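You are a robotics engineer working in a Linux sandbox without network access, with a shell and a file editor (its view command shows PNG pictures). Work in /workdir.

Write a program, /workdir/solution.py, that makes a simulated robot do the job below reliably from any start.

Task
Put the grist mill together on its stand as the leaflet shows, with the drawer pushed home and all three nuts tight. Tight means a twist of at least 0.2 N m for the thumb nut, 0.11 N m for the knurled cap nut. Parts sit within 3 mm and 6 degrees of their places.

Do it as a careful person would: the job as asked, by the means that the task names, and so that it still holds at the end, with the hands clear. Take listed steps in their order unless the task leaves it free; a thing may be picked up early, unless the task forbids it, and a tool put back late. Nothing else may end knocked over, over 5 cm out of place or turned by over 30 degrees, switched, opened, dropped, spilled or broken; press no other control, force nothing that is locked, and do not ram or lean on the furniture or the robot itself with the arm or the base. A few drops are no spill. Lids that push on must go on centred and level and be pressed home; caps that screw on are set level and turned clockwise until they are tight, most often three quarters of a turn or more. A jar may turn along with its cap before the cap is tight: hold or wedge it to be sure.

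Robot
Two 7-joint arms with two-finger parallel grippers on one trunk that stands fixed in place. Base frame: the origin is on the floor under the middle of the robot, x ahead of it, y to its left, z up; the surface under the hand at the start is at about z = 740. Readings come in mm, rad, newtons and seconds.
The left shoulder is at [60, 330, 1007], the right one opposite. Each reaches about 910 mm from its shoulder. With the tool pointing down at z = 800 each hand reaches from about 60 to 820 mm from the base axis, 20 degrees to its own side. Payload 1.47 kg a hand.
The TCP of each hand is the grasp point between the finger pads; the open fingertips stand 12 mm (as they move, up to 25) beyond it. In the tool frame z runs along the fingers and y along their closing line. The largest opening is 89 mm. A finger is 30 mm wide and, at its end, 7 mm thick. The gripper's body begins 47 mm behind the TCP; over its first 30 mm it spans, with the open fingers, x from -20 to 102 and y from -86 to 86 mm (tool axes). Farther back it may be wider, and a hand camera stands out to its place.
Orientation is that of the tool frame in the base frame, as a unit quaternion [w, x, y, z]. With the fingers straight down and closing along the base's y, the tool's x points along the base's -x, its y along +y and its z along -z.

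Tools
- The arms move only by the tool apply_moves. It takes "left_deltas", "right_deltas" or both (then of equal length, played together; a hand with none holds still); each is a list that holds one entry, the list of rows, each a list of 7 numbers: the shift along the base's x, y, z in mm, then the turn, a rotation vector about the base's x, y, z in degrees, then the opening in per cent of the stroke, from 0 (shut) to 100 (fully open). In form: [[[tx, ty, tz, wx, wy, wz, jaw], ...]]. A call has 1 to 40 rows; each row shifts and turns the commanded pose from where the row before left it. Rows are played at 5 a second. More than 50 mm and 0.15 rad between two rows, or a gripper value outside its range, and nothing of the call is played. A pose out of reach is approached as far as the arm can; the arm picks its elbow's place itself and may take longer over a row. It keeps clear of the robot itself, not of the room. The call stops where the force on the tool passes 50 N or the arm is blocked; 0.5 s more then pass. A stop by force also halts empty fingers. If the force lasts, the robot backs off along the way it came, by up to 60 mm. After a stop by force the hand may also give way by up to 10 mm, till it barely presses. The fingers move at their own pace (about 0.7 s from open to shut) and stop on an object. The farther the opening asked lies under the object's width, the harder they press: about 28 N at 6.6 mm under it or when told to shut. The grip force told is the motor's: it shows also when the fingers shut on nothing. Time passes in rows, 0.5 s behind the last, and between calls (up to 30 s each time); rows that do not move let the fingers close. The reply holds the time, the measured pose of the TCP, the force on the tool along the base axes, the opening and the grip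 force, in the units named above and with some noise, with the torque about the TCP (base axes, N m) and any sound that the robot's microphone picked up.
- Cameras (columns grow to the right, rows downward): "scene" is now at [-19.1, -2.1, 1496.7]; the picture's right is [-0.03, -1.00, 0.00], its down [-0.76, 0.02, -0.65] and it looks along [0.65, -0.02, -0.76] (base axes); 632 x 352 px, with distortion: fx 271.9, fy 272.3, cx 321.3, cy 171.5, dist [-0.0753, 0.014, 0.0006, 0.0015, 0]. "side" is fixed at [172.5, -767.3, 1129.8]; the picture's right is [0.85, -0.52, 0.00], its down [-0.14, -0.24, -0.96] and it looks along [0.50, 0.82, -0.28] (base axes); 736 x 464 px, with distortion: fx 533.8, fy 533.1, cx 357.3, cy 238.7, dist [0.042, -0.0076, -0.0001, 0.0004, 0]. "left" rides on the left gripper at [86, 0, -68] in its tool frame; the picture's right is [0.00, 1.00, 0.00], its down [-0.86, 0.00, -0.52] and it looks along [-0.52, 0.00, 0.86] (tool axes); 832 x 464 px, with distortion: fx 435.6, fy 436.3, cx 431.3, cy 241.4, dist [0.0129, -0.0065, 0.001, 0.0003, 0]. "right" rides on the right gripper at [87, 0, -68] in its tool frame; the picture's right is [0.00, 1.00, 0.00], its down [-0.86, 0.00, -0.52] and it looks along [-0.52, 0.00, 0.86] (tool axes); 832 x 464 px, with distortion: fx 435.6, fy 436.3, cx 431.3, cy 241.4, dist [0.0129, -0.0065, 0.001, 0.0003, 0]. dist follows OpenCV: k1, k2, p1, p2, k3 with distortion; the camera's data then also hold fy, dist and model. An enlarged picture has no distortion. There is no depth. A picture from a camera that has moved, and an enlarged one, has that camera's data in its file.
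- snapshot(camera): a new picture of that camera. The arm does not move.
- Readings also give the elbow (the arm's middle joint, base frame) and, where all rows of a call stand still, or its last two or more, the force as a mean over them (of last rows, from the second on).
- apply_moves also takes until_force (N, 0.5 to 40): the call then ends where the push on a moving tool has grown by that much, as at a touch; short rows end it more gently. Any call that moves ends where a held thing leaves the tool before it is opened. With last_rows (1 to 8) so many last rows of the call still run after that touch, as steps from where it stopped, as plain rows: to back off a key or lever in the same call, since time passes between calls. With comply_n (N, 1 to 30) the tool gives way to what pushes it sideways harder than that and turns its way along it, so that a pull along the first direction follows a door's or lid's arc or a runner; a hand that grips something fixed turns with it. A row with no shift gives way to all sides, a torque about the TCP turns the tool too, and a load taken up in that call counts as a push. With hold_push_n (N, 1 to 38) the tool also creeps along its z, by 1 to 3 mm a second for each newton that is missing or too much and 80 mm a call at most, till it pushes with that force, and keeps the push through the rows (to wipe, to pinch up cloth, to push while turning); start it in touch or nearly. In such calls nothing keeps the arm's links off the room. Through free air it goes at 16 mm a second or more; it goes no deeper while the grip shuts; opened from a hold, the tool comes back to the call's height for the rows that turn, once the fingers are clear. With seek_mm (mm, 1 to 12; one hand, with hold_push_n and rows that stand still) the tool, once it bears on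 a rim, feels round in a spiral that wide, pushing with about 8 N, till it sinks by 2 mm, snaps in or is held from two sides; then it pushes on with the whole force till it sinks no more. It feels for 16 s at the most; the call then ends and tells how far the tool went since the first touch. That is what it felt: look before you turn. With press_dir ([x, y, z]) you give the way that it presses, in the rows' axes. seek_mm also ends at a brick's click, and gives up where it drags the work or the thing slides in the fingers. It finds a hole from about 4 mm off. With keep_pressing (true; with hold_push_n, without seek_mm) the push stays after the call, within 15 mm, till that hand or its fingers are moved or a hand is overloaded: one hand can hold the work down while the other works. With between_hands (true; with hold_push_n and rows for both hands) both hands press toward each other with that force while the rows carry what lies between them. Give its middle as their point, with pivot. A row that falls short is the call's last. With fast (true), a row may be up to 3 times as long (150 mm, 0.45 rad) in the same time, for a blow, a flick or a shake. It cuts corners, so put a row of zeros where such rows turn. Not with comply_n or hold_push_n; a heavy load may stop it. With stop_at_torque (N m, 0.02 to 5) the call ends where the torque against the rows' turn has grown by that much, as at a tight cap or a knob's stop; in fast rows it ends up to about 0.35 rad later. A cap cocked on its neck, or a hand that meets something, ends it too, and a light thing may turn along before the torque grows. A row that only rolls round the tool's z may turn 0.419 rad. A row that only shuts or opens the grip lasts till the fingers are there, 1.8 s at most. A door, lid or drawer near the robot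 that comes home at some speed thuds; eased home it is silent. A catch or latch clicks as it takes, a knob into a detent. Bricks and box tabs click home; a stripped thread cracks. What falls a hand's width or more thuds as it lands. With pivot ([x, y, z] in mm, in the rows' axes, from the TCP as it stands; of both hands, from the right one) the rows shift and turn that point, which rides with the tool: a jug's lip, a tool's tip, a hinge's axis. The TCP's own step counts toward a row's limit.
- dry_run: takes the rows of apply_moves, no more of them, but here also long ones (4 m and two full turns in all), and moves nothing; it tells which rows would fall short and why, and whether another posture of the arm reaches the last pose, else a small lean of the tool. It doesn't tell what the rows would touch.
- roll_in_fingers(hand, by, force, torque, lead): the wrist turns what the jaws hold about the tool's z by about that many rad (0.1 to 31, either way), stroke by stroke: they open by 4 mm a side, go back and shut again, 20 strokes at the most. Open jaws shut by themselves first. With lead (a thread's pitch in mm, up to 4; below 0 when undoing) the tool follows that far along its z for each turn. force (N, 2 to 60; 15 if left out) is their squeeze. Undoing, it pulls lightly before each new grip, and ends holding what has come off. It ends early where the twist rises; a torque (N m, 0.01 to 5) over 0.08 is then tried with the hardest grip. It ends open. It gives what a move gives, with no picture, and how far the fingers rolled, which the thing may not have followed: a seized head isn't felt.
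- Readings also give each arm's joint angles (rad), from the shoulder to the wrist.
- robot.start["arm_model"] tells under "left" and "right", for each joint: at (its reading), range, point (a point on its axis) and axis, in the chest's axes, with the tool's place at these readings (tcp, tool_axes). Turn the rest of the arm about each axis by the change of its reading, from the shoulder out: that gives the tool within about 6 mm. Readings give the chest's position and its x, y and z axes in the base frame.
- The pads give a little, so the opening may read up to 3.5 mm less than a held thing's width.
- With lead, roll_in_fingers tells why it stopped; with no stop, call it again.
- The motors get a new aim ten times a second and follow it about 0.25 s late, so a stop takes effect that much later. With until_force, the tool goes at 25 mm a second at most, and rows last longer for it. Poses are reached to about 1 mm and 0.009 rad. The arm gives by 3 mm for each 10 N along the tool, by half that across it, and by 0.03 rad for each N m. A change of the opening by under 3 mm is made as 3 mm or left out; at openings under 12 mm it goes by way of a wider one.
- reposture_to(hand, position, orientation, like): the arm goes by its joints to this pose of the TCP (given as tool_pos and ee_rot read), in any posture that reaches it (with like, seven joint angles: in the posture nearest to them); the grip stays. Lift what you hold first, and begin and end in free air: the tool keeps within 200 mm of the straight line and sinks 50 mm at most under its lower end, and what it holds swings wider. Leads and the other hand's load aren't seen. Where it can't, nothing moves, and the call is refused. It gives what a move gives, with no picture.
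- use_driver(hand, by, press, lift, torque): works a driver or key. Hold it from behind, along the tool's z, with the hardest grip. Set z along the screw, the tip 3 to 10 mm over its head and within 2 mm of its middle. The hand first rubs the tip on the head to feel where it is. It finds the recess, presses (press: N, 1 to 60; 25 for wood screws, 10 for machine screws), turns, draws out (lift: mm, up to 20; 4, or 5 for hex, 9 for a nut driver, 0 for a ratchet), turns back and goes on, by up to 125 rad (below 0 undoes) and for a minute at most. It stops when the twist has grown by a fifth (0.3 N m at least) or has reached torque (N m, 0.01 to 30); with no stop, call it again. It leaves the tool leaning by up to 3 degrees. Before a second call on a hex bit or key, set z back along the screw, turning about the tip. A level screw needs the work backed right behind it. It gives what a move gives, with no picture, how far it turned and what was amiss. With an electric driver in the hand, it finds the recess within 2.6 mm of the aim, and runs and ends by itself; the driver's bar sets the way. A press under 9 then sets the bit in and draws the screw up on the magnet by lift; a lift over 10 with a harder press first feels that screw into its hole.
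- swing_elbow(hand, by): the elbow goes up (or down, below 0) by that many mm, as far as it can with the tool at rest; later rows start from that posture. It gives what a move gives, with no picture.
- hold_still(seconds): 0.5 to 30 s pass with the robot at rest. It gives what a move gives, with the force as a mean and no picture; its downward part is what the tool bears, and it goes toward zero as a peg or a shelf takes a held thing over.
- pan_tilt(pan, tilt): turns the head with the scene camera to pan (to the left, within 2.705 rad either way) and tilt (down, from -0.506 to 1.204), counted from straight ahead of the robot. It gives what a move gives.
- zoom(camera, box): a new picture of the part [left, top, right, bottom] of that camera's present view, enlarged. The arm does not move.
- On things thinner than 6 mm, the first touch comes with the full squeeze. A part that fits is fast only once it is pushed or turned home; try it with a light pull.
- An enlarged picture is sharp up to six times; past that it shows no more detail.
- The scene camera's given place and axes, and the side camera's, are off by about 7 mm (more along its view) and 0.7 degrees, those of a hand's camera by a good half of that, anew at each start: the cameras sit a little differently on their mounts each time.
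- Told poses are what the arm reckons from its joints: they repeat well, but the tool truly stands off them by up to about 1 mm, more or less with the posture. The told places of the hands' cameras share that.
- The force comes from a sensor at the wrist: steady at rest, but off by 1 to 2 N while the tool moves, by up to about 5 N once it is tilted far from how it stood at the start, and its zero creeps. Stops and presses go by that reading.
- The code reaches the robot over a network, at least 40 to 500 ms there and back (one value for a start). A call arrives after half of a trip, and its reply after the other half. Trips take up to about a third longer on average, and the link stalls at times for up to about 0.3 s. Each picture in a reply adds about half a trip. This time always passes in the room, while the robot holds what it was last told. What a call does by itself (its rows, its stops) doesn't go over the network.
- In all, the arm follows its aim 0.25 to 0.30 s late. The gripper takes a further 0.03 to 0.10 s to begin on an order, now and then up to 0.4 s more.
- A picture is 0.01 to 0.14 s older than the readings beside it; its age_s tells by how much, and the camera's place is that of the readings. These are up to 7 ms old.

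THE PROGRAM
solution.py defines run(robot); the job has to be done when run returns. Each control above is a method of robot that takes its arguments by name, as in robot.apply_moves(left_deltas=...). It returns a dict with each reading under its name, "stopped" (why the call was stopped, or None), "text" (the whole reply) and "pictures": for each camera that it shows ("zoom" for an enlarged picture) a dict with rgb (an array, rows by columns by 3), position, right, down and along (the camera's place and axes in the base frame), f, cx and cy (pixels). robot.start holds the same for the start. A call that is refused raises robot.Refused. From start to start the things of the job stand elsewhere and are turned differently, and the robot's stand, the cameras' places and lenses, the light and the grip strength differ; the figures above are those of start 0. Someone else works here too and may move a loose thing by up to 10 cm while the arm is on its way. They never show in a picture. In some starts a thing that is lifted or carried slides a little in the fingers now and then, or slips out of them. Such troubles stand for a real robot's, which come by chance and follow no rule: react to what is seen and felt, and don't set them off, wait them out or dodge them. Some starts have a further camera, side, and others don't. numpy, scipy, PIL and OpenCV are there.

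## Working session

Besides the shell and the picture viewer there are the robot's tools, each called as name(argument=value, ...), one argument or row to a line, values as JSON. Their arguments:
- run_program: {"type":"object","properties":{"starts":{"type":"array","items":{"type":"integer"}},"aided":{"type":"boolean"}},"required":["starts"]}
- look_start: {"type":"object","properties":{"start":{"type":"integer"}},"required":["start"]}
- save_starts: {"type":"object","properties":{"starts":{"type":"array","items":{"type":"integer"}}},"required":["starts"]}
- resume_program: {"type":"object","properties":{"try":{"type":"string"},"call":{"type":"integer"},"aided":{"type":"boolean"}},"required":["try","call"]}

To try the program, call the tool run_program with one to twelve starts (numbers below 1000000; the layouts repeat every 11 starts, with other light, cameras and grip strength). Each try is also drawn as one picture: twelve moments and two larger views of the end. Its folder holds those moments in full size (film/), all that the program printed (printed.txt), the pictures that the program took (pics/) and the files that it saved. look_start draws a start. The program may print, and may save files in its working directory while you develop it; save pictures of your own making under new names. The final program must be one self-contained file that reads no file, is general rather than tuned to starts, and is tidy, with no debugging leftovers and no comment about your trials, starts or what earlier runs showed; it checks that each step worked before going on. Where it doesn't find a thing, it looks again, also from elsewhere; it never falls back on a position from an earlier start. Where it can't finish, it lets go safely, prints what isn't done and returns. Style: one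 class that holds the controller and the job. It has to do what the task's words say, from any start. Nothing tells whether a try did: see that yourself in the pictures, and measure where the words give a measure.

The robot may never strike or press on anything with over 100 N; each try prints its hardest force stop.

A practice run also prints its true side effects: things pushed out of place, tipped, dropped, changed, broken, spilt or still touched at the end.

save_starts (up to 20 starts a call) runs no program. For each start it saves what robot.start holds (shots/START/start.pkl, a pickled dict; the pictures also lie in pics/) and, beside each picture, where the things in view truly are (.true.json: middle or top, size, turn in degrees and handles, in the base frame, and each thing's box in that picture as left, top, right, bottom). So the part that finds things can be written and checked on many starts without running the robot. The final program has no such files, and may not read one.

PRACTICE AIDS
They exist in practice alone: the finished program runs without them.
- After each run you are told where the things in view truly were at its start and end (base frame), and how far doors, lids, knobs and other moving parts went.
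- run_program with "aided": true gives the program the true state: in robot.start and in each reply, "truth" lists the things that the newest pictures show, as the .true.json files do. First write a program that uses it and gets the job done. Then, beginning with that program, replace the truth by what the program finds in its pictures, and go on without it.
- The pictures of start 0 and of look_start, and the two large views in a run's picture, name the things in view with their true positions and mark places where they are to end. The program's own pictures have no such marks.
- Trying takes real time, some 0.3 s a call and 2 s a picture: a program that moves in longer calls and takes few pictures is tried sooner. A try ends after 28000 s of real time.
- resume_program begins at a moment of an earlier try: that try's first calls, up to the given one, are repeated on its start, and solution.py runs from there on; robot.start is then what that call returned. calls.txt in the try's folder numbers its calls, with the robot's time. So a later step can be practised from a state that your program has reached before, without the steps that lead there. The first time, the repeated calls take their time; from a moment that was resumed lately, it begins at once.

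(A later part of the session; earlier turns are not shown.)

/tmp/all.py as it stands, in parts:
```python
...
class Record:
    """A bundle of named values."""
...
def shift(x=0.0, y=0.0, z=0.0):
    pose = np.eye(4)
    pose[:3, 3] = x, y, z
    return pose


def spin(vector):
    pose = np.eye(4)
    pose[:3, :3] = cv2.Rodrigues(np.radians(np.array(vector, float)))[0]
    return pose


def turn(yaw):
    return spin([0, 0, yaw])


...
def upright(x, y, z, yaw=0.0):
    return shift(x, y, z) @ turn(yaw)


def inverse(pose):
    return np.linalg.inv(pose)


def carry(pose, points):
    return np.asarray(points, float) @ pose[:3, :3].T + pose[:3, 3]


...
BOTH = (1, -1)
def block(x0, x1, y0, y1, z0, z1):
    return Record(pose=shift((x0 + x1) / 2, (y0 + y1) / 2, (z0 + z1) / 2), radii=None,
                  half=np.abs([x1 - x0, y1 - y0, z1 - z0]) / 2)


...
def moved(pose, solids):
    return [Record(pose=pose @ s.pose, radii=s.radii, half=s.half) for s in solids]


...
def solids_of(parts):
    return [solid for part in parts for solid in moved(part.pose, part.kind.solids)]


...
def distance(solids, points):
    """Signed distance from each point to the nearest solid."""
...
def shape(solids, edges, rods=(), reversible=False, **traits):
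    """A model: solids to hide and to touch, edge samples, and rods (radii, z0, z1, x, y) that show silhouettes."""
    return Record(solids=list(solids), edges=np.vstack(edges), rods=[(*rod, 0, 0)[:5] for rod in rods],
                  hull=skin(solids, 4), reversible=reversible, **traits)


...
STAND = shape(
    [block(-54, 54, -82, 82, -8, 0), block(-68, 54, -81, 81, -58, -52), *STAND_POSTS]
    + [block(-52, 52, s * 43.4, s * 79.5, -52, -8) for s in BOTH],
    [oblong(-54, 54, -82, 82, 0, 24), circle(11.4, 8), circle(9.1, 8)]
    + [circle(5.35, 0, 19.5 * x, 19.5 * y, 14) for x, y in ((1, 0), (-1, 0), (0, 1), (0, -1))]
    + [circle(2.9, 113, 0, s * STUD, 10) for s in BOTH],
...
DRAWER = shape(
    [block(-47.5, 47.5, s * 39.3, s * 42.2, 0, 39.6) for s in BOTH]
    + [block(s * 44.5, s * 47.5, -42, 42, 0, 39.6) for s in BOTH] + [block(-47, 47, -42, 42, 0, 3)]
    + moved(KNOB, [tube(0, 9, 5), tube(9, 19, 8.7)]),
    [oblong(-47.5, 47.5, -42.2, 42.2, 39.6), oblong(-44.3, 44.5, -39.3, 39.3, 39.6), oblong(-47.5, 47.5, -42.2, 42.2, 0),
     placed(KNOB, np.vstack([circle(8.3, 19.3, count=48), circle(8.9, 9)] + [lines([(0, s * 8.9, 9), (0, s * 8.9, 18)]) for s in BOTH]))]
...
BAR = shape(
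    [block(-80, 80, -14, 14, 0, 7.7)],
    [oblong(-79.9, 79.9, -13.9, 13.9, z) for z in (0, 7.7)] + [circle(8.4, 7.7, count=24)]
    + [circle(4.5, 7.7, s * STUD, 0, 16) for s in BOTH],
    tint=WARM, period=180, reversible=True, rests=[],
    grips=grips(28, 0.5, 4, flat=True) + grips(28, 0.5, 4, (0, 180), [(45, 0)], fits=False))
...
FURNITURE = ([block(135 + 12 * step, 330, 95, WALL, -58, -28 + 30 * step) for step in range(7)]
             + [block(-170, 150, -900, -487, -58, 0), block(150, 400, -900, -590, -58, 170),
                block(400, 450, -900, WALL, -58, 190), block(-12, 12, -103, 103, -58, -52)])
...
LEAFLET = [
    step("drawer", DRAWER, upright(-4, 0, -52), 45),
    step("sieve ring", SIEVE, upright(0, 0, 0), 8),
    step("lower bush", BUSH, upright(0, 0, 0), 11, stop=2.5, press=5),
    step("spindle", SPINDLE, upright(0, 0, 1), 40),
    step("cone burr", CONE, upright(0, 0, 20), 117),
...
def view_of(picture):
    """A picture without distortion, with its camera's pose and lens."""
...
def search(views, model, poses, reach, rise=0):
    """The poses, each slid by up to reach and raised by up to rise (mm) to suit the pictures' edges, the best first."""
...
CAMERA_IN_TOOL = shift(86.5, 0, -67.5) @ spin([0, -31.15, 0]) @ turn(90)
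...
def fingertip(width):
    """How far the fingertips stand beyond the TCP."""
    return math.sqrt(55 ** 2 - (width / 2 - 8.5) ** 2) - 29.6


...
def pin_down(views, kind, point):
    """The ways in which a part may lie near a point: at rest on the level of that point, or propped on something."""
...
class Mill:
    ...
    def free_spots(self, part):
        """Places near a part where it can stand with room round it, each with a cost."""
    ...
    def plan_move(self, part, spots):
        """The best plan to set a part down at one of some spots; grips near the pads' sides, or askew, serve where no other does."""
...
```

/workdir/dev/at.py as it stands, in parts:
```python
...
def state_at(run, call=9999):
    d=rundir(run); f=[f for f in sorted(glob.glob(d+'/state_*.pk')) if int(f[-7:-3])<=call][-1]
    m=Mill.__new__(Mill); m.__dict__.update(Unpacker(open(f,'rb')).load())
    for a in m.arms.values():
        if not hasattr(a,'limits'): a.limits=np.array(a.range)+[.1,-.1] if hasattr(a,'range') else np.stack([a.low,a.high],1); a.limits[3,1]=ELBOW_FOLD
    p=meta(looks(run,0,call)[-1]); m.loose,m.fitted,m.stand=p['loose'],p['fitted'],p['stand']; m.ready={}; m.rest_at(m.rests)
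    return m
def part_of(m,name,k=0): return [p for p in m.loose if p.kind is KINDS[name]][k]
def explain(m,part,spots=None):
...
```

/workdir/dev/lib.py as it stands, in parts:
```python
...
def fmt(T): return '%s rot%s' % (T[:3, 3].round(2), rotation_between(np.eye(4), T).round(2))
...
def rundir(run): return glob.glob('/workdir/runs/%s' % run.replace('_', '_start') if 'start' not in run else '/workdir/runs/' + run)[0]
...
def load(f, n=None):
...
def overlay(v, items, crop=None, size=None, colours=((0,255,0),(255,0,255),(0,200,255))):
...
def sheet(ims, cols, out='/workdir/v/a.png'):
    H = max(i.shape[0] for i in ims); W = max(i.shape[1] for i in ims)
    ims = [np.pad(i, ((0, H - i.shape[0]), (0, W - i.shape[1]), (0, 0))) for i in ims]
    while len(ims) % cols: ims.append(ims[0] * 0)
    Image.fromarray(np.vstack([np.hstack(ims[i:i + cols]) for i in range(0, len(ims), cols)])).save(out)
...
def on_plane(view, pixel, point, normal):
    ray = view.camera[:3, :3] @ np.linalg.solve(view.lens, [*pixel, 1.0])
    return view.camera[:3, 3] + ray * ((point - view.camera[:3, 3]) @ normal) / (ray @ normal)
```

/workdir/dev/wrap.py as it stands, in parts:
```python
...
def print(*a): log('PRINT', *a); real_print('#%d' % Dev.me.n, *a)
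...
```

View /workdir/v/a.png

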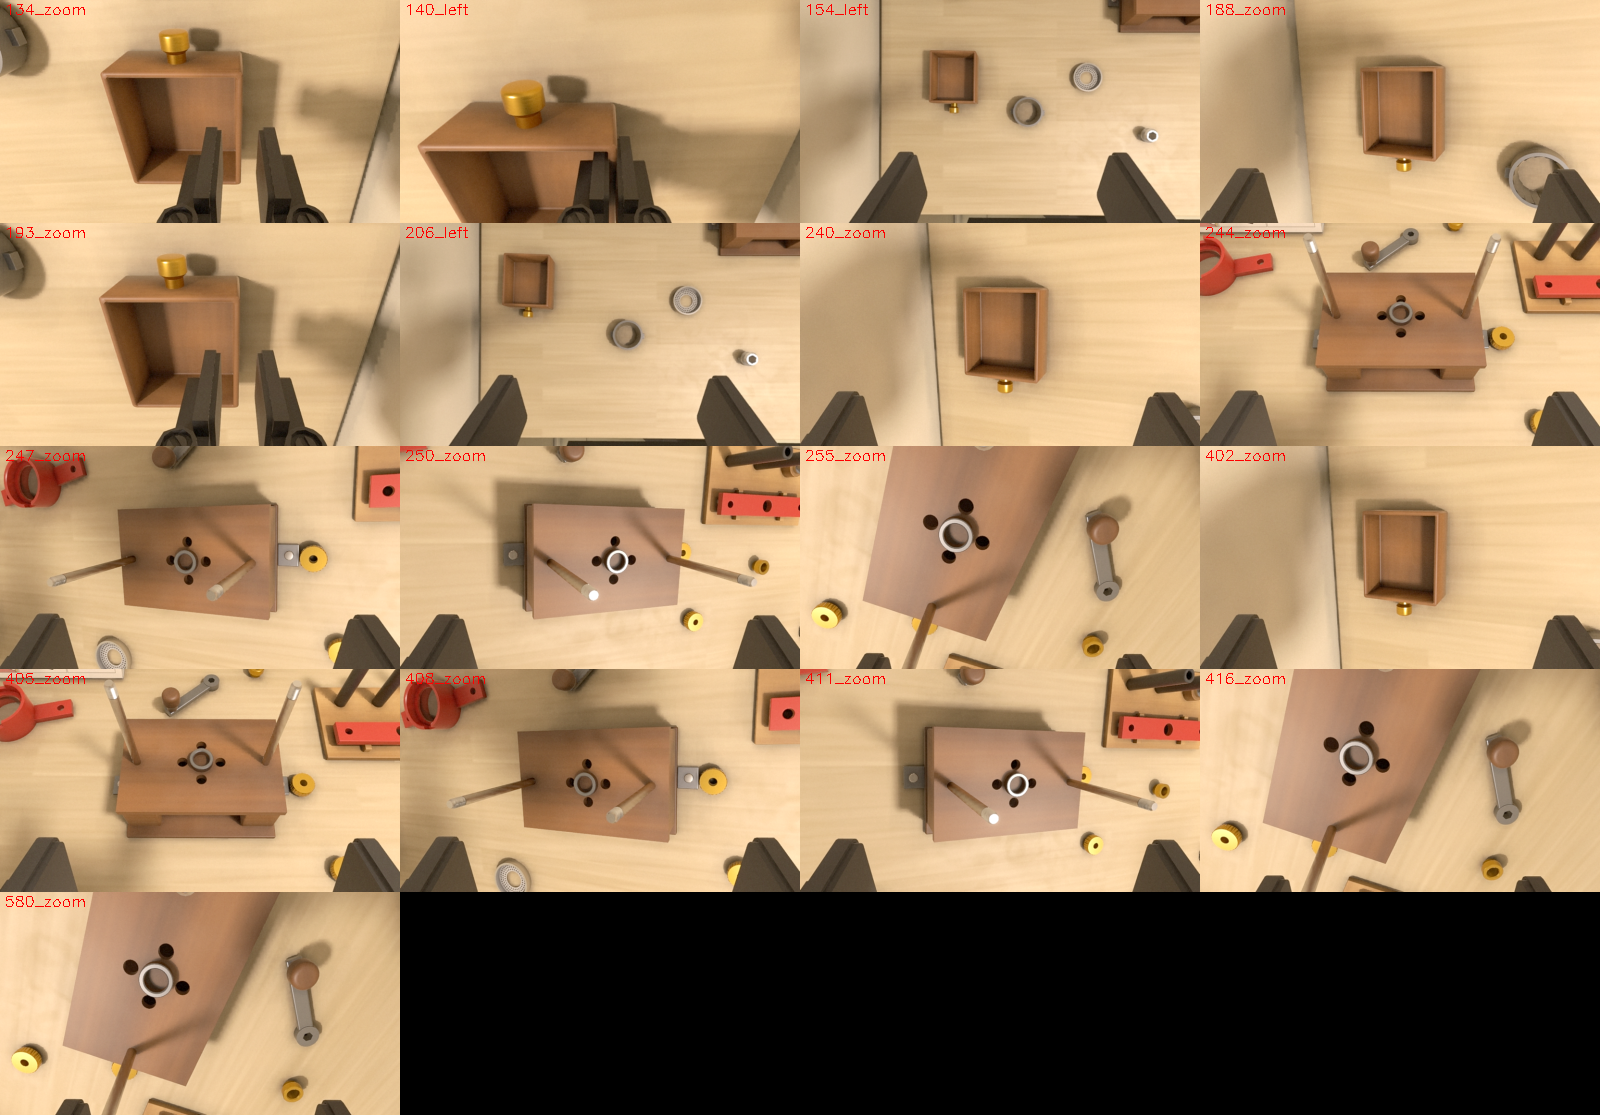

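```bash
cd /workdir && export OMP_NUM_THREADS=1 OPENBLAS_NUM_THREADS=1 && cat >> dev/lib.py <<'E'
def raw(run, n, gap=89):
    f = glob.glob(rundir(run) + '/pics/%03d_*.png' % n)[0]; p = json.load(open(f[:-3] + 'json')); p['rgb'] = np.array(Image.open(f).convert('RGB'))
    v = view_of(p); v.rgb = np.clip(np.exp(v.image) - 25, 0, 255).astype(np.uint8) if 'dist' in p else p['rgb']; v.name = '%s:%d' % (run, n)
    v.tool = v.camera @ inverse(CAMERA_IN_TOOL)
    v.screens = moved(v.tool, [block(-16, 16, s * (gap / 2 - .5), s * (gap / 2 + 14), -50, fingertip(gap) + 1) for s in BOTH]); return v
E
python3 - <<'E'
import sys; sys.path.insert(0,'dev')
from lib import *
stand=upright(628,70,798)
def report(views,kind,point,solids):
    for v in views: v.screens+=solids
    fits=sorted(pin_down(views,kind,point),key=lambda f:-f.evidence)
    length=np.linalg.norm(kind.edges[:,3:],axis=1).sum()
    for f in fits[:4]:
        P=carry(f.pose,kind.hull)
        print('  score %.2f ev %.1f ratio %.2f low %.1f pen %.1f'%(f.score,f.evidence,f.evidence*len(f.matches)/length,P[:,2].min(),distance(solids,P).min()),fmt(f.pose))
    return fits
S=moved(stand,STAND.solids+FURNITURE)
ims=[]
for n in (188,240,297,402,457,512,566):
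    v=raw('037_97',n); c=on_plane(v,np.array(v.rgb.shape[1::-1])/2,np.array([0,0,755.]),np.array([0,0,1.])); c[2]=740; print(n,c,v.camera[:3,3])
    f=report([v],DRAWER,c,S); ims.append(overlay(v,[(DRAWER,f[0].pose)],size=(400,223)))
V=[raw('037_97',n) for n in (244,247,250)]
f=report(V,DRAWER,np.array([624,70,746.]),S)
ims+=[overlay(v,[(DRAWER,f[0].pose)],size=(400,223)) for v in V]
sheet(ims,4)
E
```

```text
188 [471.6  478.64 740.  ] [ 529.   347.4 1083.8]
  score 0.52 ev 302.5 ratio 0.23 low 740.0 pen 238.6 [476.04 472.07 740.06] rot[-0.03  0.04 -1.17]
  score 0.69 ev 291.2 ratio 0.22 low 762.0 pen 239.9 [482.51 458.99 834.28] rot[ 80.54 -80.03  59.64]
  score 0.39 ev 275.6 ratio 0.21 low 740.0 pen 223.9 [472.49 472.11 740.03] rot[  0.01   0.04 179.31]
  score 0.63 ev 242.3 ratio 0.18 low 762.4 pen 240.0 [485.2  458.87 834.56] rot[ 82.72 -76.77  57.18]
240 [505.36 529.65 740.  ] [ 561.7  398.2 1084. ]
  score 0.63 ev 360.2 ratio 0.27 low 740.0 pen 205.7 [508.27 520.33 740.02] rot[-0.02  0.01 -2.12]
  score 0.55 ev 323.3 ratio 0.24 low 740.0 pen 184.6 [511.68 519.92 779.65] rot[  -3.05 -179.96    0.09]
  score 0.55 ev 322.0 ratio 0.24 low 740.0 pen 184.5 [511.69 519.92 779.65] rot[  -3.18 -179.96    0.08]
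  score 0.47 ev 303.8 ratio 0.23 low 740.0 pen 184.5 [511.72 520.03 740.05] rot[  0.03   0.07 177.98]
297 [503.31 529.94 740.  ] [ 560.8  397.8 1084. ]
  score 0.63 ev 361.6 ratio 0.27 low 740.0 pen 205.7 [508.14 520.32 740.02] rot[-0.03 -0.   -2.29]
  score 0.39 ev 281.4 ratio 0.21 low 740.0 pen 187.8 [508.42 520.24 740.05] rot[  0.05   0.05 177.85]
  score 0.38 ev 248.0 ratio 0.19 low 740.0 pen 187.4 [508.85 520.12 740.07] rot[  0.08   0.07 178.05]
  score 0.40 ev 233.7 ratio 0.17 low 740.0 pen 187.5 [508.74 520.11 779.68] rot[  -3.02 -179.92    0.07]
402 [505.09 528.79 740.  ] [ 562.4  396.7 1084.2]
  score 0.61 ev 343.3 ratio 0.26 low 740.0 pen 205.6 [508.32 520.35 740.03] rot[-0.03  0.01 -2.22]
  score 0.55 ev 325.3 ratio 0.24 low 740.0 pen 184.5 [511.73 520.01 779.66] rot[  -3.09 -179.95    0.09]
  score 0.49 ev 303.4 ratio 0.23 low 740.0 pen 184.5 [511.74 520.12 740.05] rot[  0.05   0.06 178.06]
  score 0.48 ev 296.2 ratio 0.22 low 740.0 pen 184.5 [511.73 520.11 740.05] rot[  0.04   0.07 178.11]
457 [501.77 528.47 740.  ] [ 559.1  397.3 1084. ]
  score 0.54 ev 215.6 ratio 0.16 low 762.4 pen 176.6 [536.72 506.99 833.72] rot[ 70.97 -91.43  68.09]
  score 0.34 ev 208.6 ratio 0.16 low 740.0 pen 189.8 [506.5  520.22 779.66] rot[  -3.04 -179.94    0.08]
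  score 0.61 ev 206.2 ratio 0.15 low 763.1 pen 182.8 [539.43 506.48 835.35] rot[ 79.36 -80.45  59.53]
  score 0.53 ev 201.8 ratio 0.15 low 763.0 pen 171.2 [538.   507.33 832.38] rot[ 64.9  -98.32  73.52]
512 [503.69 529.24 740.  ] [ 560.6  398.6 1083.8]
  score 0.64 ev 361.1 ratio 0.27 low 740.0 pen 205.4 [508.53 520.35 740.02] rot[-0.02 -0.   -2.23]
  score 0.37 ev 233.9 ratio 0.17 low 740.0 pen 186.5 [509.71 520.19 740.04] rot[  0.03   0.05 177.77]
  score 0.39 ev 220.6 ratio 0.16 low 740.0 pen 186.1 [510.26 520.16 740.03] rot[ -0.03   0.02 178.91]
  score 0.55 ev 212.1 ratio 0.16 low 763.7 pen 187.5 [534.36 505.89 835.64] rot[ 78.08 -80.02  60.5 ]
566 [501.95 530.2  740.  ] [ 559.8  398.4 1084.1]
  score 0.35 ev 216.6 ratio 0.16 low 740.0 pen 189.5 [506.79 520.19 779.64] rot[  -3.   -179.97    0.08]
  score 0.35 ev 213.0 ratio 0.16 low 740.0 pen 189.4 [506.84 520.2  779.64] rot[  2.97 179.97  -0.08]
  score 0.51 ev 185.7 ratio 0.14 low 768.0 pen 166.2 [542.69 506.02 837.19] rot[  61.75 -101.28   76.13]
  score 0.51 ev 185.5 ratio 0.14 low 766.8 pen 165.6 [544.72 506.13 836.43] rot[ 65.39 -97.45  73.07]
  score 0.68 ev 167.2 ratio 0.38 low 739.3 pen -4.0 [647.91  66.71 805.72] rot[126.92  -0.22 127.49]
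  score 0.67 ev 166.2 ratio 0.37 low 739.4 pen -4.0 [647.91  68.35 805.8 ] rot[126.86  -0.15 127.48]
  score 0.67 ev 165.5 ratio 0.37 low 739.3 pen -4.0 [647.91  66.71 805.72] rot[126.95  -0.27 127.51]
  score 0.67 ev 165.5 ratio 0.37 low 739.3 pen -4.0 [647.91  66.71 805.72] rot[126.95  -0.27 127.51]
```

View /workdir/v/a.png

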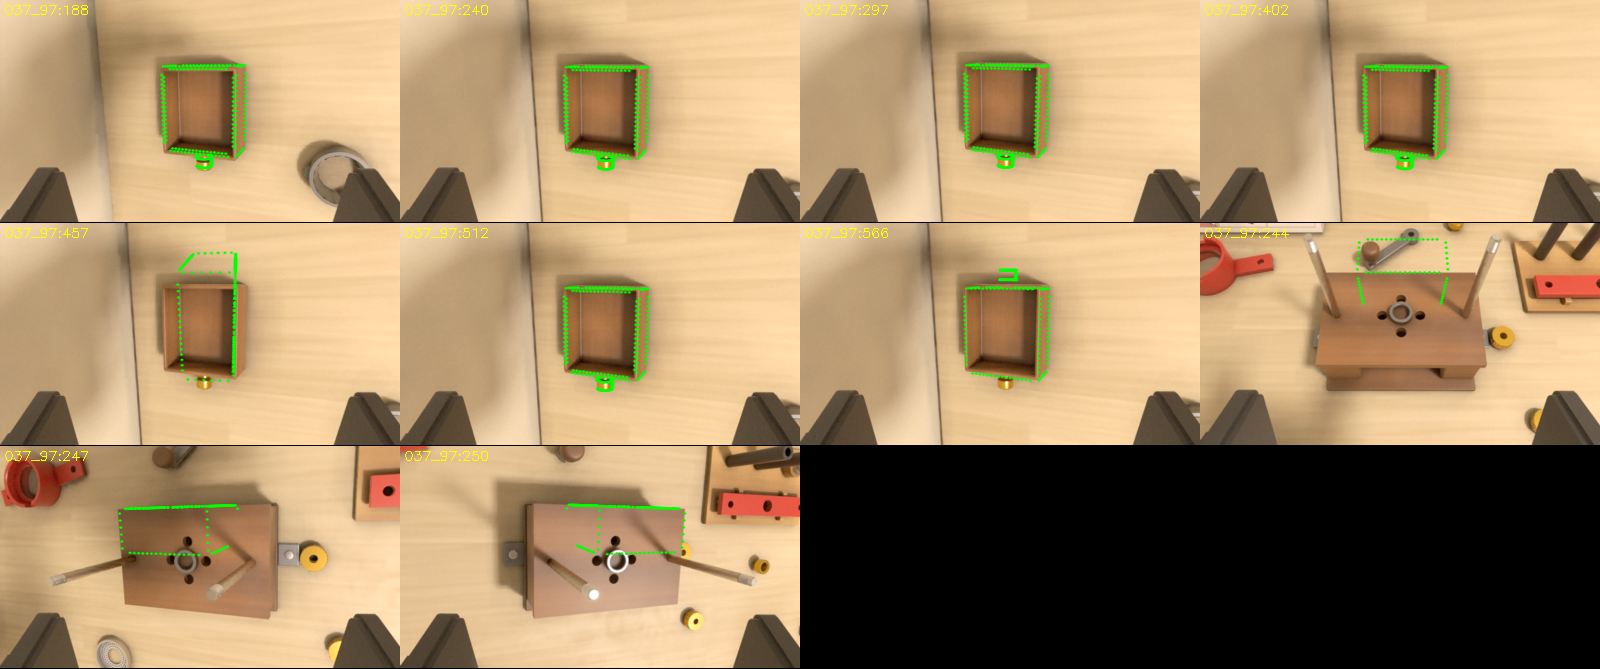

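```bash
cd /workdir && export OMP_NUM_THREADS=1 OPENBLAS_NUM_THREADS=1 && python3 - <<'E'
import sys; sys.path.insert(0,'dev')
from lib import *
stand=upright(628,-30,798)
fitted=[Record(kind=s.kind,pose=stand@s.seat) for s in LEAFLET[:11]]
def report(views,kind,point,solids):
    for v in views: v.screens+=solids
    fits=sorted(pin_down(views,kind,point),key=lambda f:-f.evidence)
    length=np.linalg.norm(kind.edges[:,3:],axis=1).sum()
    for f in fits[:4]:
        P=carry(f.pose,kind.hull); D=distance(solids,P)
        print('  score %.2f ev %.1f ratio %.2f low %.1f pen %.1f frac %.3f'%(f.score,f.evidence,f.evidence*len(f.matches)/length,P[:,2].min(),D.min(),(D<-2).mean()),fmt(f.pose))
    return fits
S=moved(stand,STAND.solids+FURNITURE)+solids_of(fitted)
V=[raw('037_99',n) for n in (613,616,619)]
f=report(V,BAR,np.array([628,-30,890.]),S)
ims=[overlay(v,[(BAR,f[0].pose)],crop=400) for v in V]
sheet(ims,3)
E
```

```text
  score 0.75 ev 292.6 ratio 1.02 low 888.4 pen -4.2 frac 0.012 [627.16 -28.18 900.72] rot[  3.59   9.45 -91.54]
  score 0.75 ev 289.8 ratio 1.01 low 888.2 pen -4.2 frac 0.012 [627.1  -28.17 900.73] rot[  3.2    9.87 -91.49]
  score 0.75 ev 289.8 ratio 1.01 low 888.2 pen -4.2 frac 0.012 [627.1  -28.17 900.73] rot[  3.2    9.87 -91.49]
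  score 0.75 ev 289.8 ratio 1.01 low 888.2 pen -4.2 frac 0.012 [627.1  -28.17 900.73] rot[  3.2    9.87 -91.49]
```

View /workdir/v/a.png

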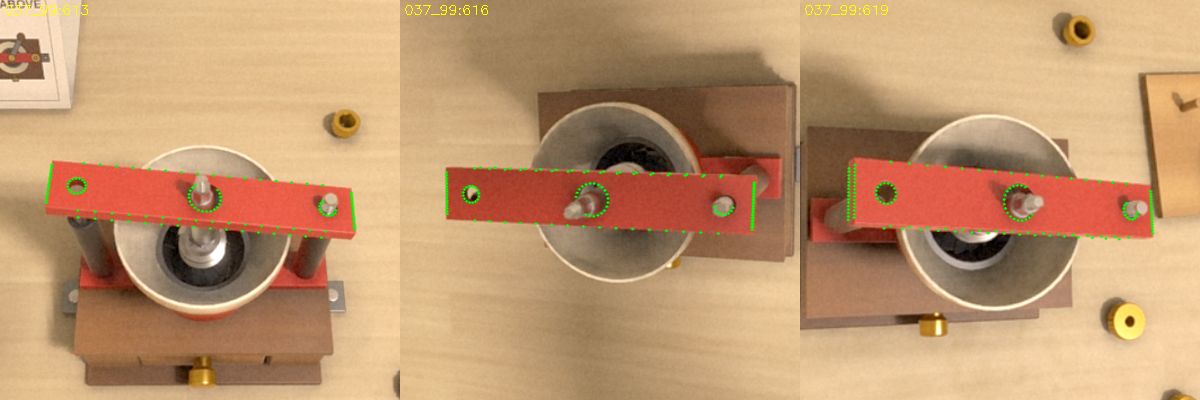

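```bash
cd /workdir && export OMP_NUM_THREADS=1 OPENBLAS_NUM_THREADS=1 && ls dev; ls runs | tail -45 | tr '\n' ' '; python3 - <<'E'
import sys; sys.path.insert(0,'dev')
from at import *
d=rundir('036_88'); L=[l for l in open(d+'/log.txt') if l.startswith('====')]; print(''.join(L))
n=int(re.search(r'call (\d+)',[l for l in L if 'bridge' in l][0]).group(1))
m=state_at('036_88',n+1); print(fmt(m.stand), list(m.fitted))
bar=part_of(m,'bar'); bar.pose=shift(630,-31,901)@spin([8.3,0,0])@turn(88)
explain(m,bar)
t=time.time(); p=m.plan_move(bar,list(m.free_spots(bar))); print(p.cost,time.time()-t)
E
```

```text
at.py
base.py
base2.py
build.sh
cal0.pkl
ctx.sh
det.py
drops.py
dry.py
ed.py
exp1.py
exp10.py
exp11.py
exp2.py
exp3.py
exp4.py
exp5.py
exp6.py
exp7.py
exp8.py
exp9.py
geo.py
kin.py
layout0.pk
layout1.pk
layout10.pk
layout2.pk
layout3.pk
layout4.pk
layout5.pk
layout6.pk
layout7.pk
layout8.pk
lib.py
m1.py
m2.py
memwatch.sh
mont.py
names.py
one.py
ortho.py
pics.py
show_pin.py
state.py
state.sh
t_crank.py
t_crank2.py
t_ex.py
t_lie.py
t_load.py
t_mech.py
t_pin.py
t_sus.py
tools.py
vis.py
wrap.py
027_start68 027_start69 027_start70 027_start71 027_start72 027_start73 027_start74 027_start75 028_start73 029_start76 029_start77 029_start78 029_start79 029_start80 029_start81 029_start82 029_start83 029_start84 029_start86 030_start82 031_start82 032_start82 033_start82 034_start82 035_start82 036_start87 036_start88 036_start89 036_start90 036_start91 036_start92 036_start93 036_start94 036_start95 036_start96 037_start100 037_start101 037_start102 037_start103 037_start104 037_start105 037_start106 037_start97 037_start98 037_start99 ==== find the stand (call 0)
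==== gauge the cameras (call 3)
==== find the parts (call 52)
==== fit the drawer (call 86)
==== fit the sieve ring (call 215)
==== fit the lower bush (call 245)
==== fit the spindle (call 273)
==== fit the cone burr (call 299)
==== fit the feed worm (call 327)
==== fit the burr housing (call 355)
==== fit the ring burr (call 387)
==== fit the hopper (call 414)
==== fit the left sleeve (call 441)
==== fit the right sleeve (call 468)
==== fit the bridge bar (call 493)
==== fit the left thumb nut (call 518)
==== fit the right thumb nut (call 599)
==== fit the upper bush (call 646)
==== fit the crank (call 670)
==== fit the cap nut (call 694)
==== turn the crank to its place (call 753)

[628.33 -30.72 798.  ] rot[-0.   -0.   -0.15] ['drawer', 'sieve ring', 'lower bush', 'spindle', 'cone burr', 'feed worm', 'burr housing', 'ring burr', 'hopper', 'left sleeve', 'right sleeve']
bar [630. -31. 901.] rot[ 6.6  -6.37 87.83] grips 6 hover 60.61199247094726
 lean 0 n 6 best (pick,clear,place) [(0.4, 11.0, 8.9), (0.4, 11.0, 8.9), (0.4, 11.0, 8.9)]
 lean -10 n 6 best (pick,clear,place) [(0.0, 16.0, 4.7), (0.4, 11.0, 8.7), (0.4, 11.0, 8.7)]
 lean 10 n 6 best (pick,clear,place) [(0.0, 16.0, 4.7), (0.4, 11.0, 4.7), (0.4, 11.0, 8.7)]
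 lean -20 n 6 best (pick,clear,place) [(0.0, 16.0, 5.3), (0.0, 16.0, 8.2), (0.4, 11.0, 8.2)]
 lean 20 n 6 best (pick,clear,place) [(0.0, 16.0, 5.3), (0.4, 11.0, 5.3), (0.0, 16.0, 8.2)]
 lean -30 n 6 best (pick,clear,place) [(0.0, 16.0, 6.1), (0.0, 16.0, 7.6), (0.4, 11.0, 7.6)]
 lean 30 n 6 best (pick,clear,place) [(0.0, 16.0, 6.1), (0.4, 11.0, 6.1), (0.0, 16.0, 7.6)]
 lean -37 n 6 best (pick,clear,place) [(0.0, 16.0, 6.5), (0.0, 16.0, 7.3), (0.4, 11.0, 7.3)]
 lean -42 n 6 best (pick,clear,place) [(0.0, 16.0, 6.7), (0.0, 16.0, 7.2), (0.4, 11.0, 7.2)]
 lean 35 n 6 best (pick,clear,place) [(0.0, 16.0, 6.4), (0.4, 11.0, 6.4), (0.0, 16.0, 12.4)]
 lean -48 n 6 best (pick,clear,place) [(0.0, 16.0, 7.0), (0.4, 11.0, 7.0), (0.4, 11.0, 7.0)]
 lean 39 n 6 best (pick,clear,place) [(0.0, 16.0, 6.6), (0.4, 11.0, 6.6), (0.0, 16.0, 12.5)]
 lean -55 n 6 best (pick,clear,place) [(0.0, 16.0, 6.8), (0.4, 11.0, 6.8), (0.4, 11.0, 7.4)]
 lean 43 n 6 best (pick,clear,place) [(0.4, 11.0, 6.8), (0.4, 11.0, 6.8), (0.0, 16.0, 12.5)]
 lean -60 n 6 best (pick,clear,place) [(0.0, 16.0, 8.7), (0.4, 11.0, 8.7), (1.5, 7.0, 7.7)]
 lean -64 n 6 best (pick,clear,place) [(4.0, 4.0, 8.0), (0.0, 16.0, 12.8), (0.4, 11.0, 12.8)]
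7.781537250242033 0.9023358821868896
```

```bash
cd /workdir && cat dev/drops.py dev/t_pin.py dev/t_ex.py dev/ed.py dev/one.py; grep -h "PRINT" runs/02[5-9]*/log.txt runs/036*/log.txt 2>/dev/null | sed 's/PRINT //; s/^fit the [a-z ]*: //' | grep -v "twist" | sort | uniq -c | sort -rn | head -20
```

```text
import sys; sys.path.insert(0,'/workdir/dev')
from lib import *
def close_sets(pattern='019_*'):
    out=[]
    for d in sorted(glob.glob('/workdir/runs/'+pattern)):
        cur=None
        for f in sorted(glob.glob(d+'/[0-9]*.pkl')):
            m=meta(f)
            if m['tag'].startswith('close'):
                if not cur or cur['tag']!=m['tag']: cur=dict(tag=m['tag'],files=[],truth=[],meta=m); out.append(cur)
                cur['files'].append(f); cur['truth']+=m['truth']
            else: cur=None
    for s in out:
        s['name']=s['tag'].split()[1]; p=s['meta']['loose'][-1].pose[:3,3]+[0,0,20]; s['point']=p
        n=s['name']; ts=[t for t in s['truth'] if n in t['name'] and ('burr' in t['name'] or n!='ring')]
        s['t']=min(ts,key=lambda t:np.linalg.norm(p-t['centre']),default=None)
        if s['t'] and np.linalg.norm(p-s['t']['centre'])>30: s['t']=None
    return out
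if __name__=='__main__':
    for i,s in enumerate(close_sets()):
        print(i,s['files'][0][18:-4],s['name'],len(s['files']),s['t'] and (s['t']['centre'],s['t']['tilt']))
import sys; sys.path.insert(0,'/workdir/dev')
from drops import *
S=close_sets(); ims=[]
part=int(sys.argv[1]); sel=[int(a) for a in sys.argv[2:]] or range(part,len(S),2); bad=0; n=0; T=time.time()
for i in sel:
    s=S[i]; kind=KINDS[s['name']]; m=s['meta']; rng=np.random.default_rng(i)
    if i==22: s['t']=dict(centre=[452,-82,751],tilt=90)
    if not s['t']: continue
    vs=[load(f) for f in s['files']]
    for v in vs: v.screens+=moved(m['stand'],STAND.solids)
    c=np.array(s['t']['centre']); floor=TABLE+58*(c[2]>805); t=time.time(); middle,radius=extent(kind,np.eye(4))
    fits=pin_down(vs,kind,np.r_[c[:2]+rng.normal(0,3+radius/5,2),floor]); best=max([f for f in fits if carry(f.pose,kind.hull)[:,2].min()>floor-3],key=lambda f:f.evidence)
    mid=carry(best.pose,middle); n+=1
    d=abs(tilt_of(best.pose)-s['t']['tilt']); d=min(d,abs(180-tilt_of(best.pose)-s['t']['tilt'])) if kind.reversible else d
    if best.score<.6 or np.linalg.norm(mid-c)>4.5 or d>6:
        bad+=1; print(i,s['name'],'true',s['t']['tilt'],'got %.0f'%tilt_of(best.pose),'d',(mid-c).round(1),'low %.1f'%(carry(best.pose,kind.hull)[:,2].min()-floor),'sc %.2f ev %.0f'%(best.score,best.evidence),'%.0fs'%(time.time()-t),flush=True)
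    pickle.dump((best.pose),open('/tmp/pin%d.pk'%i,'wb'))
print('bad',bad,'of',n,'%.0fs'%(time.time()-T))
"""Replay logged examine() calls."""
import sys; sys.path.insert(0,'/workdir/dev')
from at import *
def cases(pattern):
    out=[]
    for d in sorted(glob.glob('/workdir/runs/'+pattern)):
        ls=[]
        for l in open(d+'/log.txt'):
            k=re.match(r'#(\d+) look',l)
            if k: ls.append(int(k[1]))
            elif l.startswith('== examine'):
                p=np.array(eval(re.search(r'array\((\[.*?\])\)',l)[1])); out.append((d.split('/')[-1],p,ls[-3:])); ls=[]
            elif l.startswith(('==','PRINT')): ls=[]
    return out
def replay(run,point,ls):
    m=state_at(run,ls[-1]); vs=[load(run,n) for n in ls]; vs=[v for v in vs if v.lens[0,0]>500]
    m.look_round=lambda *a: vs; n=len(m.loose); miss=[name_of(k) for k in m.missing()]; t=time.time()
    truth={t['name']:t for v in vs for t in v.pic['truth']}
    known=[extent(p.kind,p.pose)[0] for p in m.parts()]
    near=[t for t in truth.values() if any(k in t['name'] for k in miss) and np.linalg.norm((t['centre']-point)[:2])<70 and min(np.linalg.norm(k-t['centre']) for k in known)>9]
    m.examine(point); res=[]
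    for p in m.loose[n:]:
        c=carry(p.pose,extent(p.kind,np.eye(4))[0]); tt=min((t for t in truth.values() if name_of(p.kind) in t['name']),key=lambda t:np.linalg.norm(c-t['centre']),default=None)
        dt=abs(tilt_of(p.pose)-tt['tilt']) if tt else 0
        if tt and p.kind.reversible: dt=min(dt,abs(180-tilt_of(p.pose)-tt['tilt']))
        res.append('%s%s d%s tilt %.0f/%s'%('' if tt and np.linalg.norm(c-tt['centre'])<4.5 and dt<6 else 'BAD ',name_of(p.kind),tt and (c-tt['centre']).round(1),tilt_of(p.pose),tt and tt['tilt']))
    print(run,ls[-1],point.round(0),miss[:3],'near',[(t['name'],(t['centre']-point).round(0)[:2].tolist()) for t in near],'->',res or ('MISSED' if near else '-'),'%.0fs'%(time.time()-t),flush=True)
    return m,vs,n
if __name__=='__main__':
    C=cases(sys.argv[1]); part=int(sys.argv[2])
    for i in [int(a) for a in sys.argv[3:]] or range(part,len(C),2):
        print(i,end=' '); replay(*C[i])
def sub(f, a, b):
    f='/workdir/'+f; s=open(f).read(); assert s.count(a)==1, (f,s.count(a),a); open(f,'w').write(s.replace(a,b))
def between(f, a, b, new):
    """replace from marker a up to (not including) marker b"""
    f='/workdir/'+f; s=open(f).read(); assert s.count(a)==1, (f,s.count(a),a); i=s.index(a); j=s.index(b,i+1) if b else len(s); open(f,'w').write(s[:i]+new+s[j:])

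_actions = Dev.actions
Dev.actions = lambda self: _actions(self)[:1]
     36 The mill is put together.
     25 the part slipped out of the fingers
     18 there is no way to carry the part
     13 the part isn't where it was
      7 the part isn't found
      6 the fingers have missed the part
      5 giving up
      3 turn the crank to its place: the crank doesn't come to its place
      2 the part isn't seen in its seat
      2 the arm can't go there (it found no way there; nothing moved)
      2 Not done: fit the feed worm, fit the burr housing, fit the ring burr, fit the hopper, fit the left sleeve, fit the right sleeve, fit the bridge bar, fit the left thumb nut, fit the right thumb nut, fit the upper bush, fit the crank, fit the cap nut, turn the crank to its place.
      1 the part is caught
      1 the part doesn't stay in its place
      1 Not done: fit the right sleeve, fit the bridge bar, fit the left thumb nut, fit the right thumb nut, fit the upper bush, fit the crank, fit the cap nut, turn the crank to its place.
      1 Not done: fit the crank, fit the cap nut, turn the crank to its place.
      1 Not done: fit the cone burr, fit the feed worm, fit the burr housing, fit the ring burr, fit the hopper, fit the left sleeve, fit the right sleeve, fit the bridge bar, fit the left thumb nut, fit the right thumb nut, fit the upper bush, fit the crank, fit the cap nut, turn the crank to its place.
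```

```bash
cd /workdir && python3 - <<'E'
import glob,re
for f in sorted(glob.glob('runs/0[23]*/log.txt')):
    L=open(f).read().split('\n')
    for i,l in enumerate(L):
        if l.startswith('PRINT') and 'slipped' in l:
            j=max(k for k in range(i) if L[k].startswith('== fetched') or L[k].startswith('====') or L[k].startswith('PRINT'))
            calls=[x for x in L[j:i] if re.match(r'#\d+ t',x)]
            nxt=next((x for x in L[i:] if x.startswith('== examine')),'')
            c=calls[-1] if calls else ''
            print(f[5:-8].replace('start',''),l[14:26],len(calls) if L[j].startswith('== fetched') else 'lift',re.sub(r'\s+',' ',c)[5:].split(' w')[0][-60:],'|',re.sub(r'\s+',' ',nxt.split(';')[-1])[:70])
E
```

```text
023_47 ring burr: t lift pply l[ 0. 0. 20. 0. 0. 0.] until_f=15 -> [585.9 372. 912.6] |  ring [568.1 410.8 740. ] r[ -0. 0. 133.3] 0.00
023_50 ring burr: t lift ply l[ 0. 0. 60. 0. 0. 0.] until_f=12 -> [558.5 231.5 813.7] |  ring [558.9 231. 740. ] r[ 0. -0. 73.9] 0.00
023_50 bridge bar:  lift ly r[ 0. 0. 60. 0. 0. 0.] until_f=12 -> [ 718. -264.9 841.7] |  nut [460. 120. 740.] r[0. 0. 9.8] 0.00
023_51 drawer: the  12 ply l[ 0. 0. 60. 0. 0. 0.] until_f=12 -> [517.5 390.1 829.2] |  drawer [488.5 353.6 740.1] r[ 0. -0.1 -72.2] 0.00
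023_51 cone burr: t lift y r[ 0. 0. 60. 0. 0. 0.] until_f=12 -> [ 883.1 -109.5 823.8] |  worm [ 847.5 -106.1 753.4] r[ 0.4 90. -0.4] 0.00
023_56 spindle: the 2 t381 repos r -> [542.1 -74.6 964.9] |  spindle [486. -37.1 750.2] r[-86. 54.1 70.5] 0.00
023_57 drawer: the  2 172 repos r -> [ 689.1 -127.2 870. ] |  cone [ 697.3 -123.4 740. ] r[ 0. 0. -21.7] 0.00
023_57 upper bush:  lift ly r[ 0. 0. 60. 0. 0. 0.] until_f=12 -> [ 841. -355.8 802.7] |  bush [ 842.7 -346.5 750.8] r[-54.6 77.5 54.5] 0.00
024_50 cone burr: t lift ly r[ 0. 0. 60. 0. 0. 0.] until_f=12 -> [ 532. -165.9 803. ] |  cone [ 539.8 -171.3 740. ] r[ 0. -0. -23.5] 0.00
024_50 ring burr: t 1 t661 repos r -> [579.4 203.7 846.1] |  ring [601.4 280.3 762. ] r[-69.6 166. 0.1] 0.00
024_56 lower bush:  2 t350 repos r -> [ 740.7 -146.8 912.5] |  bush [694.5 -26.7 756. ] r[ 2.5 -179.9 -0. ] 0.00
024_56 lower bush:  lift y r[ 0. 0. 60. 0. 0. 0.] until_f=12 -> [ 896.6 -202.6 827.3] |  bush [ 897.9 -196.4 750.8] r[-94.9 48.3 94.9] 0.00
024_56 right sleeve 1 t1263 repos r -> [ 680.1 -219.4 972.1] |  sleeve [ 683.6 -229.4 740. ] r[0. 0. 2.6] 0.00
024_62 drawer: the  2 ly l[ 0. -0. -63. 0. 0. -0.] until_f=5 -> [360.7 -0.1 798.3] |  bush [359.8 0.7 740. ] r[-0. 0. -0.9] 0.00
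024_62 drawer: the  1 t447 repos l -> [510.3 234.2 858.1] |  drawer [489.4 300.7 740. ] r[ -0. 0. 174.9] 0.00
024_62 feed worm: t 1 t827 repos l -> [ 538.8 -213.5 867. ] |  worm [ 590.6 -176.7 740. ] r[ 0. -0.1 -2.3] 0.00
024_62 left sleeve: lift y r[ 0. 0. 60. 0. 0. 0.] until_f=12 -> [ 695.9 -177.2 870.5] |  sleeve [ 694.6 -174. 748. ] r[ 0. -0. -13.3] 0.00
024_62 left thumb n lift pply r[ 0. 0. 60. 0. 0. 0.] until_f=12 -> [807. -71.7 797. ] |  nut [808.3 -67.4 740. ] r[ 0. -0. 0.7] 0.00
024_62 upper bush:  lift apply r[ 0. 0. 60. 0. 0. 0.] until_f=12 -> [360.2 0.1 831. ] |  bush [382.6 -26.6 756. ] r[ 1.7 180. -0. ] 0.00
024_62 upper bush:  1 t2032 repos l -> [373. -13.6 820.9] |  bush [307.8 -48.2 750.8] r[-102.3 40.1 102.2] 0.00
024_62 crank: the p lift y l[ 0. 0. 60. 0. 0. 0.] until_f=12 -> [ 365.1 -162.9 803.6] |  crank [ 401.5 -186.6 740. ] r[ 0.1 -0. 138.2] 0.00
026_51 hopper: the  1 t862 repos l -> [688.9 292.3 888.8] |  hopper [710.5 359.8 740.1] r[0.1 0. 3.4] 0.00
026_51 hopper: the  lift ply l[ 0. 0. 60. 0. 0. 0.] until_f=12 -> [709.2 311.4 867.6] |  hopper [716.9 308.5 769.1] r[ 49.1 51.3 -77.2] 0.00
026_58 sieve ring:  1 t278 repos l -> [585.1 66.5 884.2] |  sieve [584.8 66. 740. ] r[ 0. -0. -0.7] 0.00
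026_58 lower bush:  2 t408 repos l -> [677.8 21.6 858.7] |  cone [400. -0. 740.] r[ 0. 0. -9.5] 0.00
026_63 drawer: the  3 y l[ 0. -0. -63. 0. 0. -0.] until_f=5 -> [479.9 139.6 816.7] |  ring [482.1 126.3 740. ] r[-0. -0. 90.4] 0.00
026_63 right sleeve 1 t871 repos r -> [ 692.7 -247.3 940.4] |  sleeve [ 692.6 -184.7 748.3] r[ 103.5 -40.3 -104.8] 0.00
027_73 cone burr: t 1 t531 repos l -> [ 606.8 144.8 1018.9] |  cone [566.2 164.9 762. ] r[ -33.7 -176.8 -0. ] 0.00
027_74 hopper: the  17 ply l[ 0. 0. 60. 0. 0. 0.] until_f=12 -> [560.3 119.2 839. ] |  hopper [542.1 159.7 740.1] r[-0.1 -0.1 2.1] 0.00
029_76 hopper: the  lift ply l[ 0. 0. 60. 0. 0. 0.] until_f=12 -> [669.1 197.6 845.4] |  hopper [677. 232.5 740. ] r[-0. -0. 5.8] 0.00
029_76 left thumb n lift y r[ 0. 0. 60. 0. 0. 0.] until_f=12 -> [ 472.4 -348.5 806.9] |  nut [ 473.4 -348.7 740. ] r[-0. -0. 2.4] 0.00
029_77 drawer: the  17 ply l[ 0. 0. 60. 0. 0. 0.] until_f=12 -> [597.2 291.7 845.3] |  drawer [574.5 260.3 740. ] r[ 0. -0. -67.1] 0.00
029_79 drawer: the  17 ply r[ 0. 0. 60. 0. 0. 0.] until_f=12 -> [795.1 -56.7 850.4] |  crank [721.2 21.5 750.8] r[-72.9 26.9 -27.3] 0.00
029_81 drawer: the  1 t308 repos l -> [460.4 182.8 862.5] |  ring [ 360. -160. 740.] r[ 0. 0. 153.6] 0.00
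029_81 sieve ring:  1 t567 repos r -> [523.8 34.7 940.4] |  sieve [521.4 36.9 740. ] r[-0. -0. 2.7] 0.00
029_81 ring burr: t 2 t968 repos l -> [392.4 -74. 864. ] |  ring [397.5 -18.8 740. ] r[ 0. 0. 10.6] 0.00
029_81 cap nut: the lift y r[ 0. 0. 60. 0. 0. 0.] until_f=12 -> [ 734.7 -437.3 827.1] |  cap [ 734.5 -437.6 740. ] r[-0. 0. -1.4] 0.00
036_90 drawer: the  1 t262 repos r -> [ 744.6 -170.8 867.3] |  crank [ 641.6 -140.3 753. ] r[-94.6 40.6 -39.5] 0.00
036_90 left thumb n lift y r[ 0. 0. 60. 0. 0. 0.] until_f=12 -> [ 558.7 -275.5 828.9] |  nut [ 590.1 -276. 753. ] r[ -9.9 179.7 0. ] 0.00
036_90 cap nut: the 1 t2174 repos r -> [ 660.5 -123.9 951.8] |  cap [ 659. -169.1 753.7] r[ 9.3 179.7 0.1] 0.00
036_91 hopper: the  lift ply l[ 0. 0. 60. 0. 0. 0.] until_f=12 -> [700.4 408.4 850.5] |  hopper [714.9 429.9 769.1] r[ 70.2 35.3 -110.3] 0.00
036_91 hopper: the  lift ply l[ 0. 0. 60. 0. 0. 0.] until_f=12 -> [671.9 413.5 874.3] |  hopper [715.7 471.1 740. ] r[-0. -0.1 -2.4] 0.00
036_94 cap nut: the 1 t1511 repos r -> [ 503.6 -240.3 917.6] |  cap [ 504.3 -243.3 740. ] r[ 0. -0. -0.] 0.00
036_95 drawer: the  1 t198 repos l -> [378.1 -0. 835.8] |  bush [406.1 -4.4 750.8] r[ 12.8 89.3 -12.8] 0.00
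036_95 drawer: the  lift pply l[ 0. 0. 60. 0. 0. 0.] until_f=12 -> [727.1 80.1 793.4] |  cone [727.4 79.9 740. ] r[ 0. 0. -6.6] 0.00
036_95 drawer: the  1 t633 repos l -> [548.3 155.7 848.6] |  housing [577. 154.6 751.9] r[-19.7 -8.6 71.7] 0.00
```

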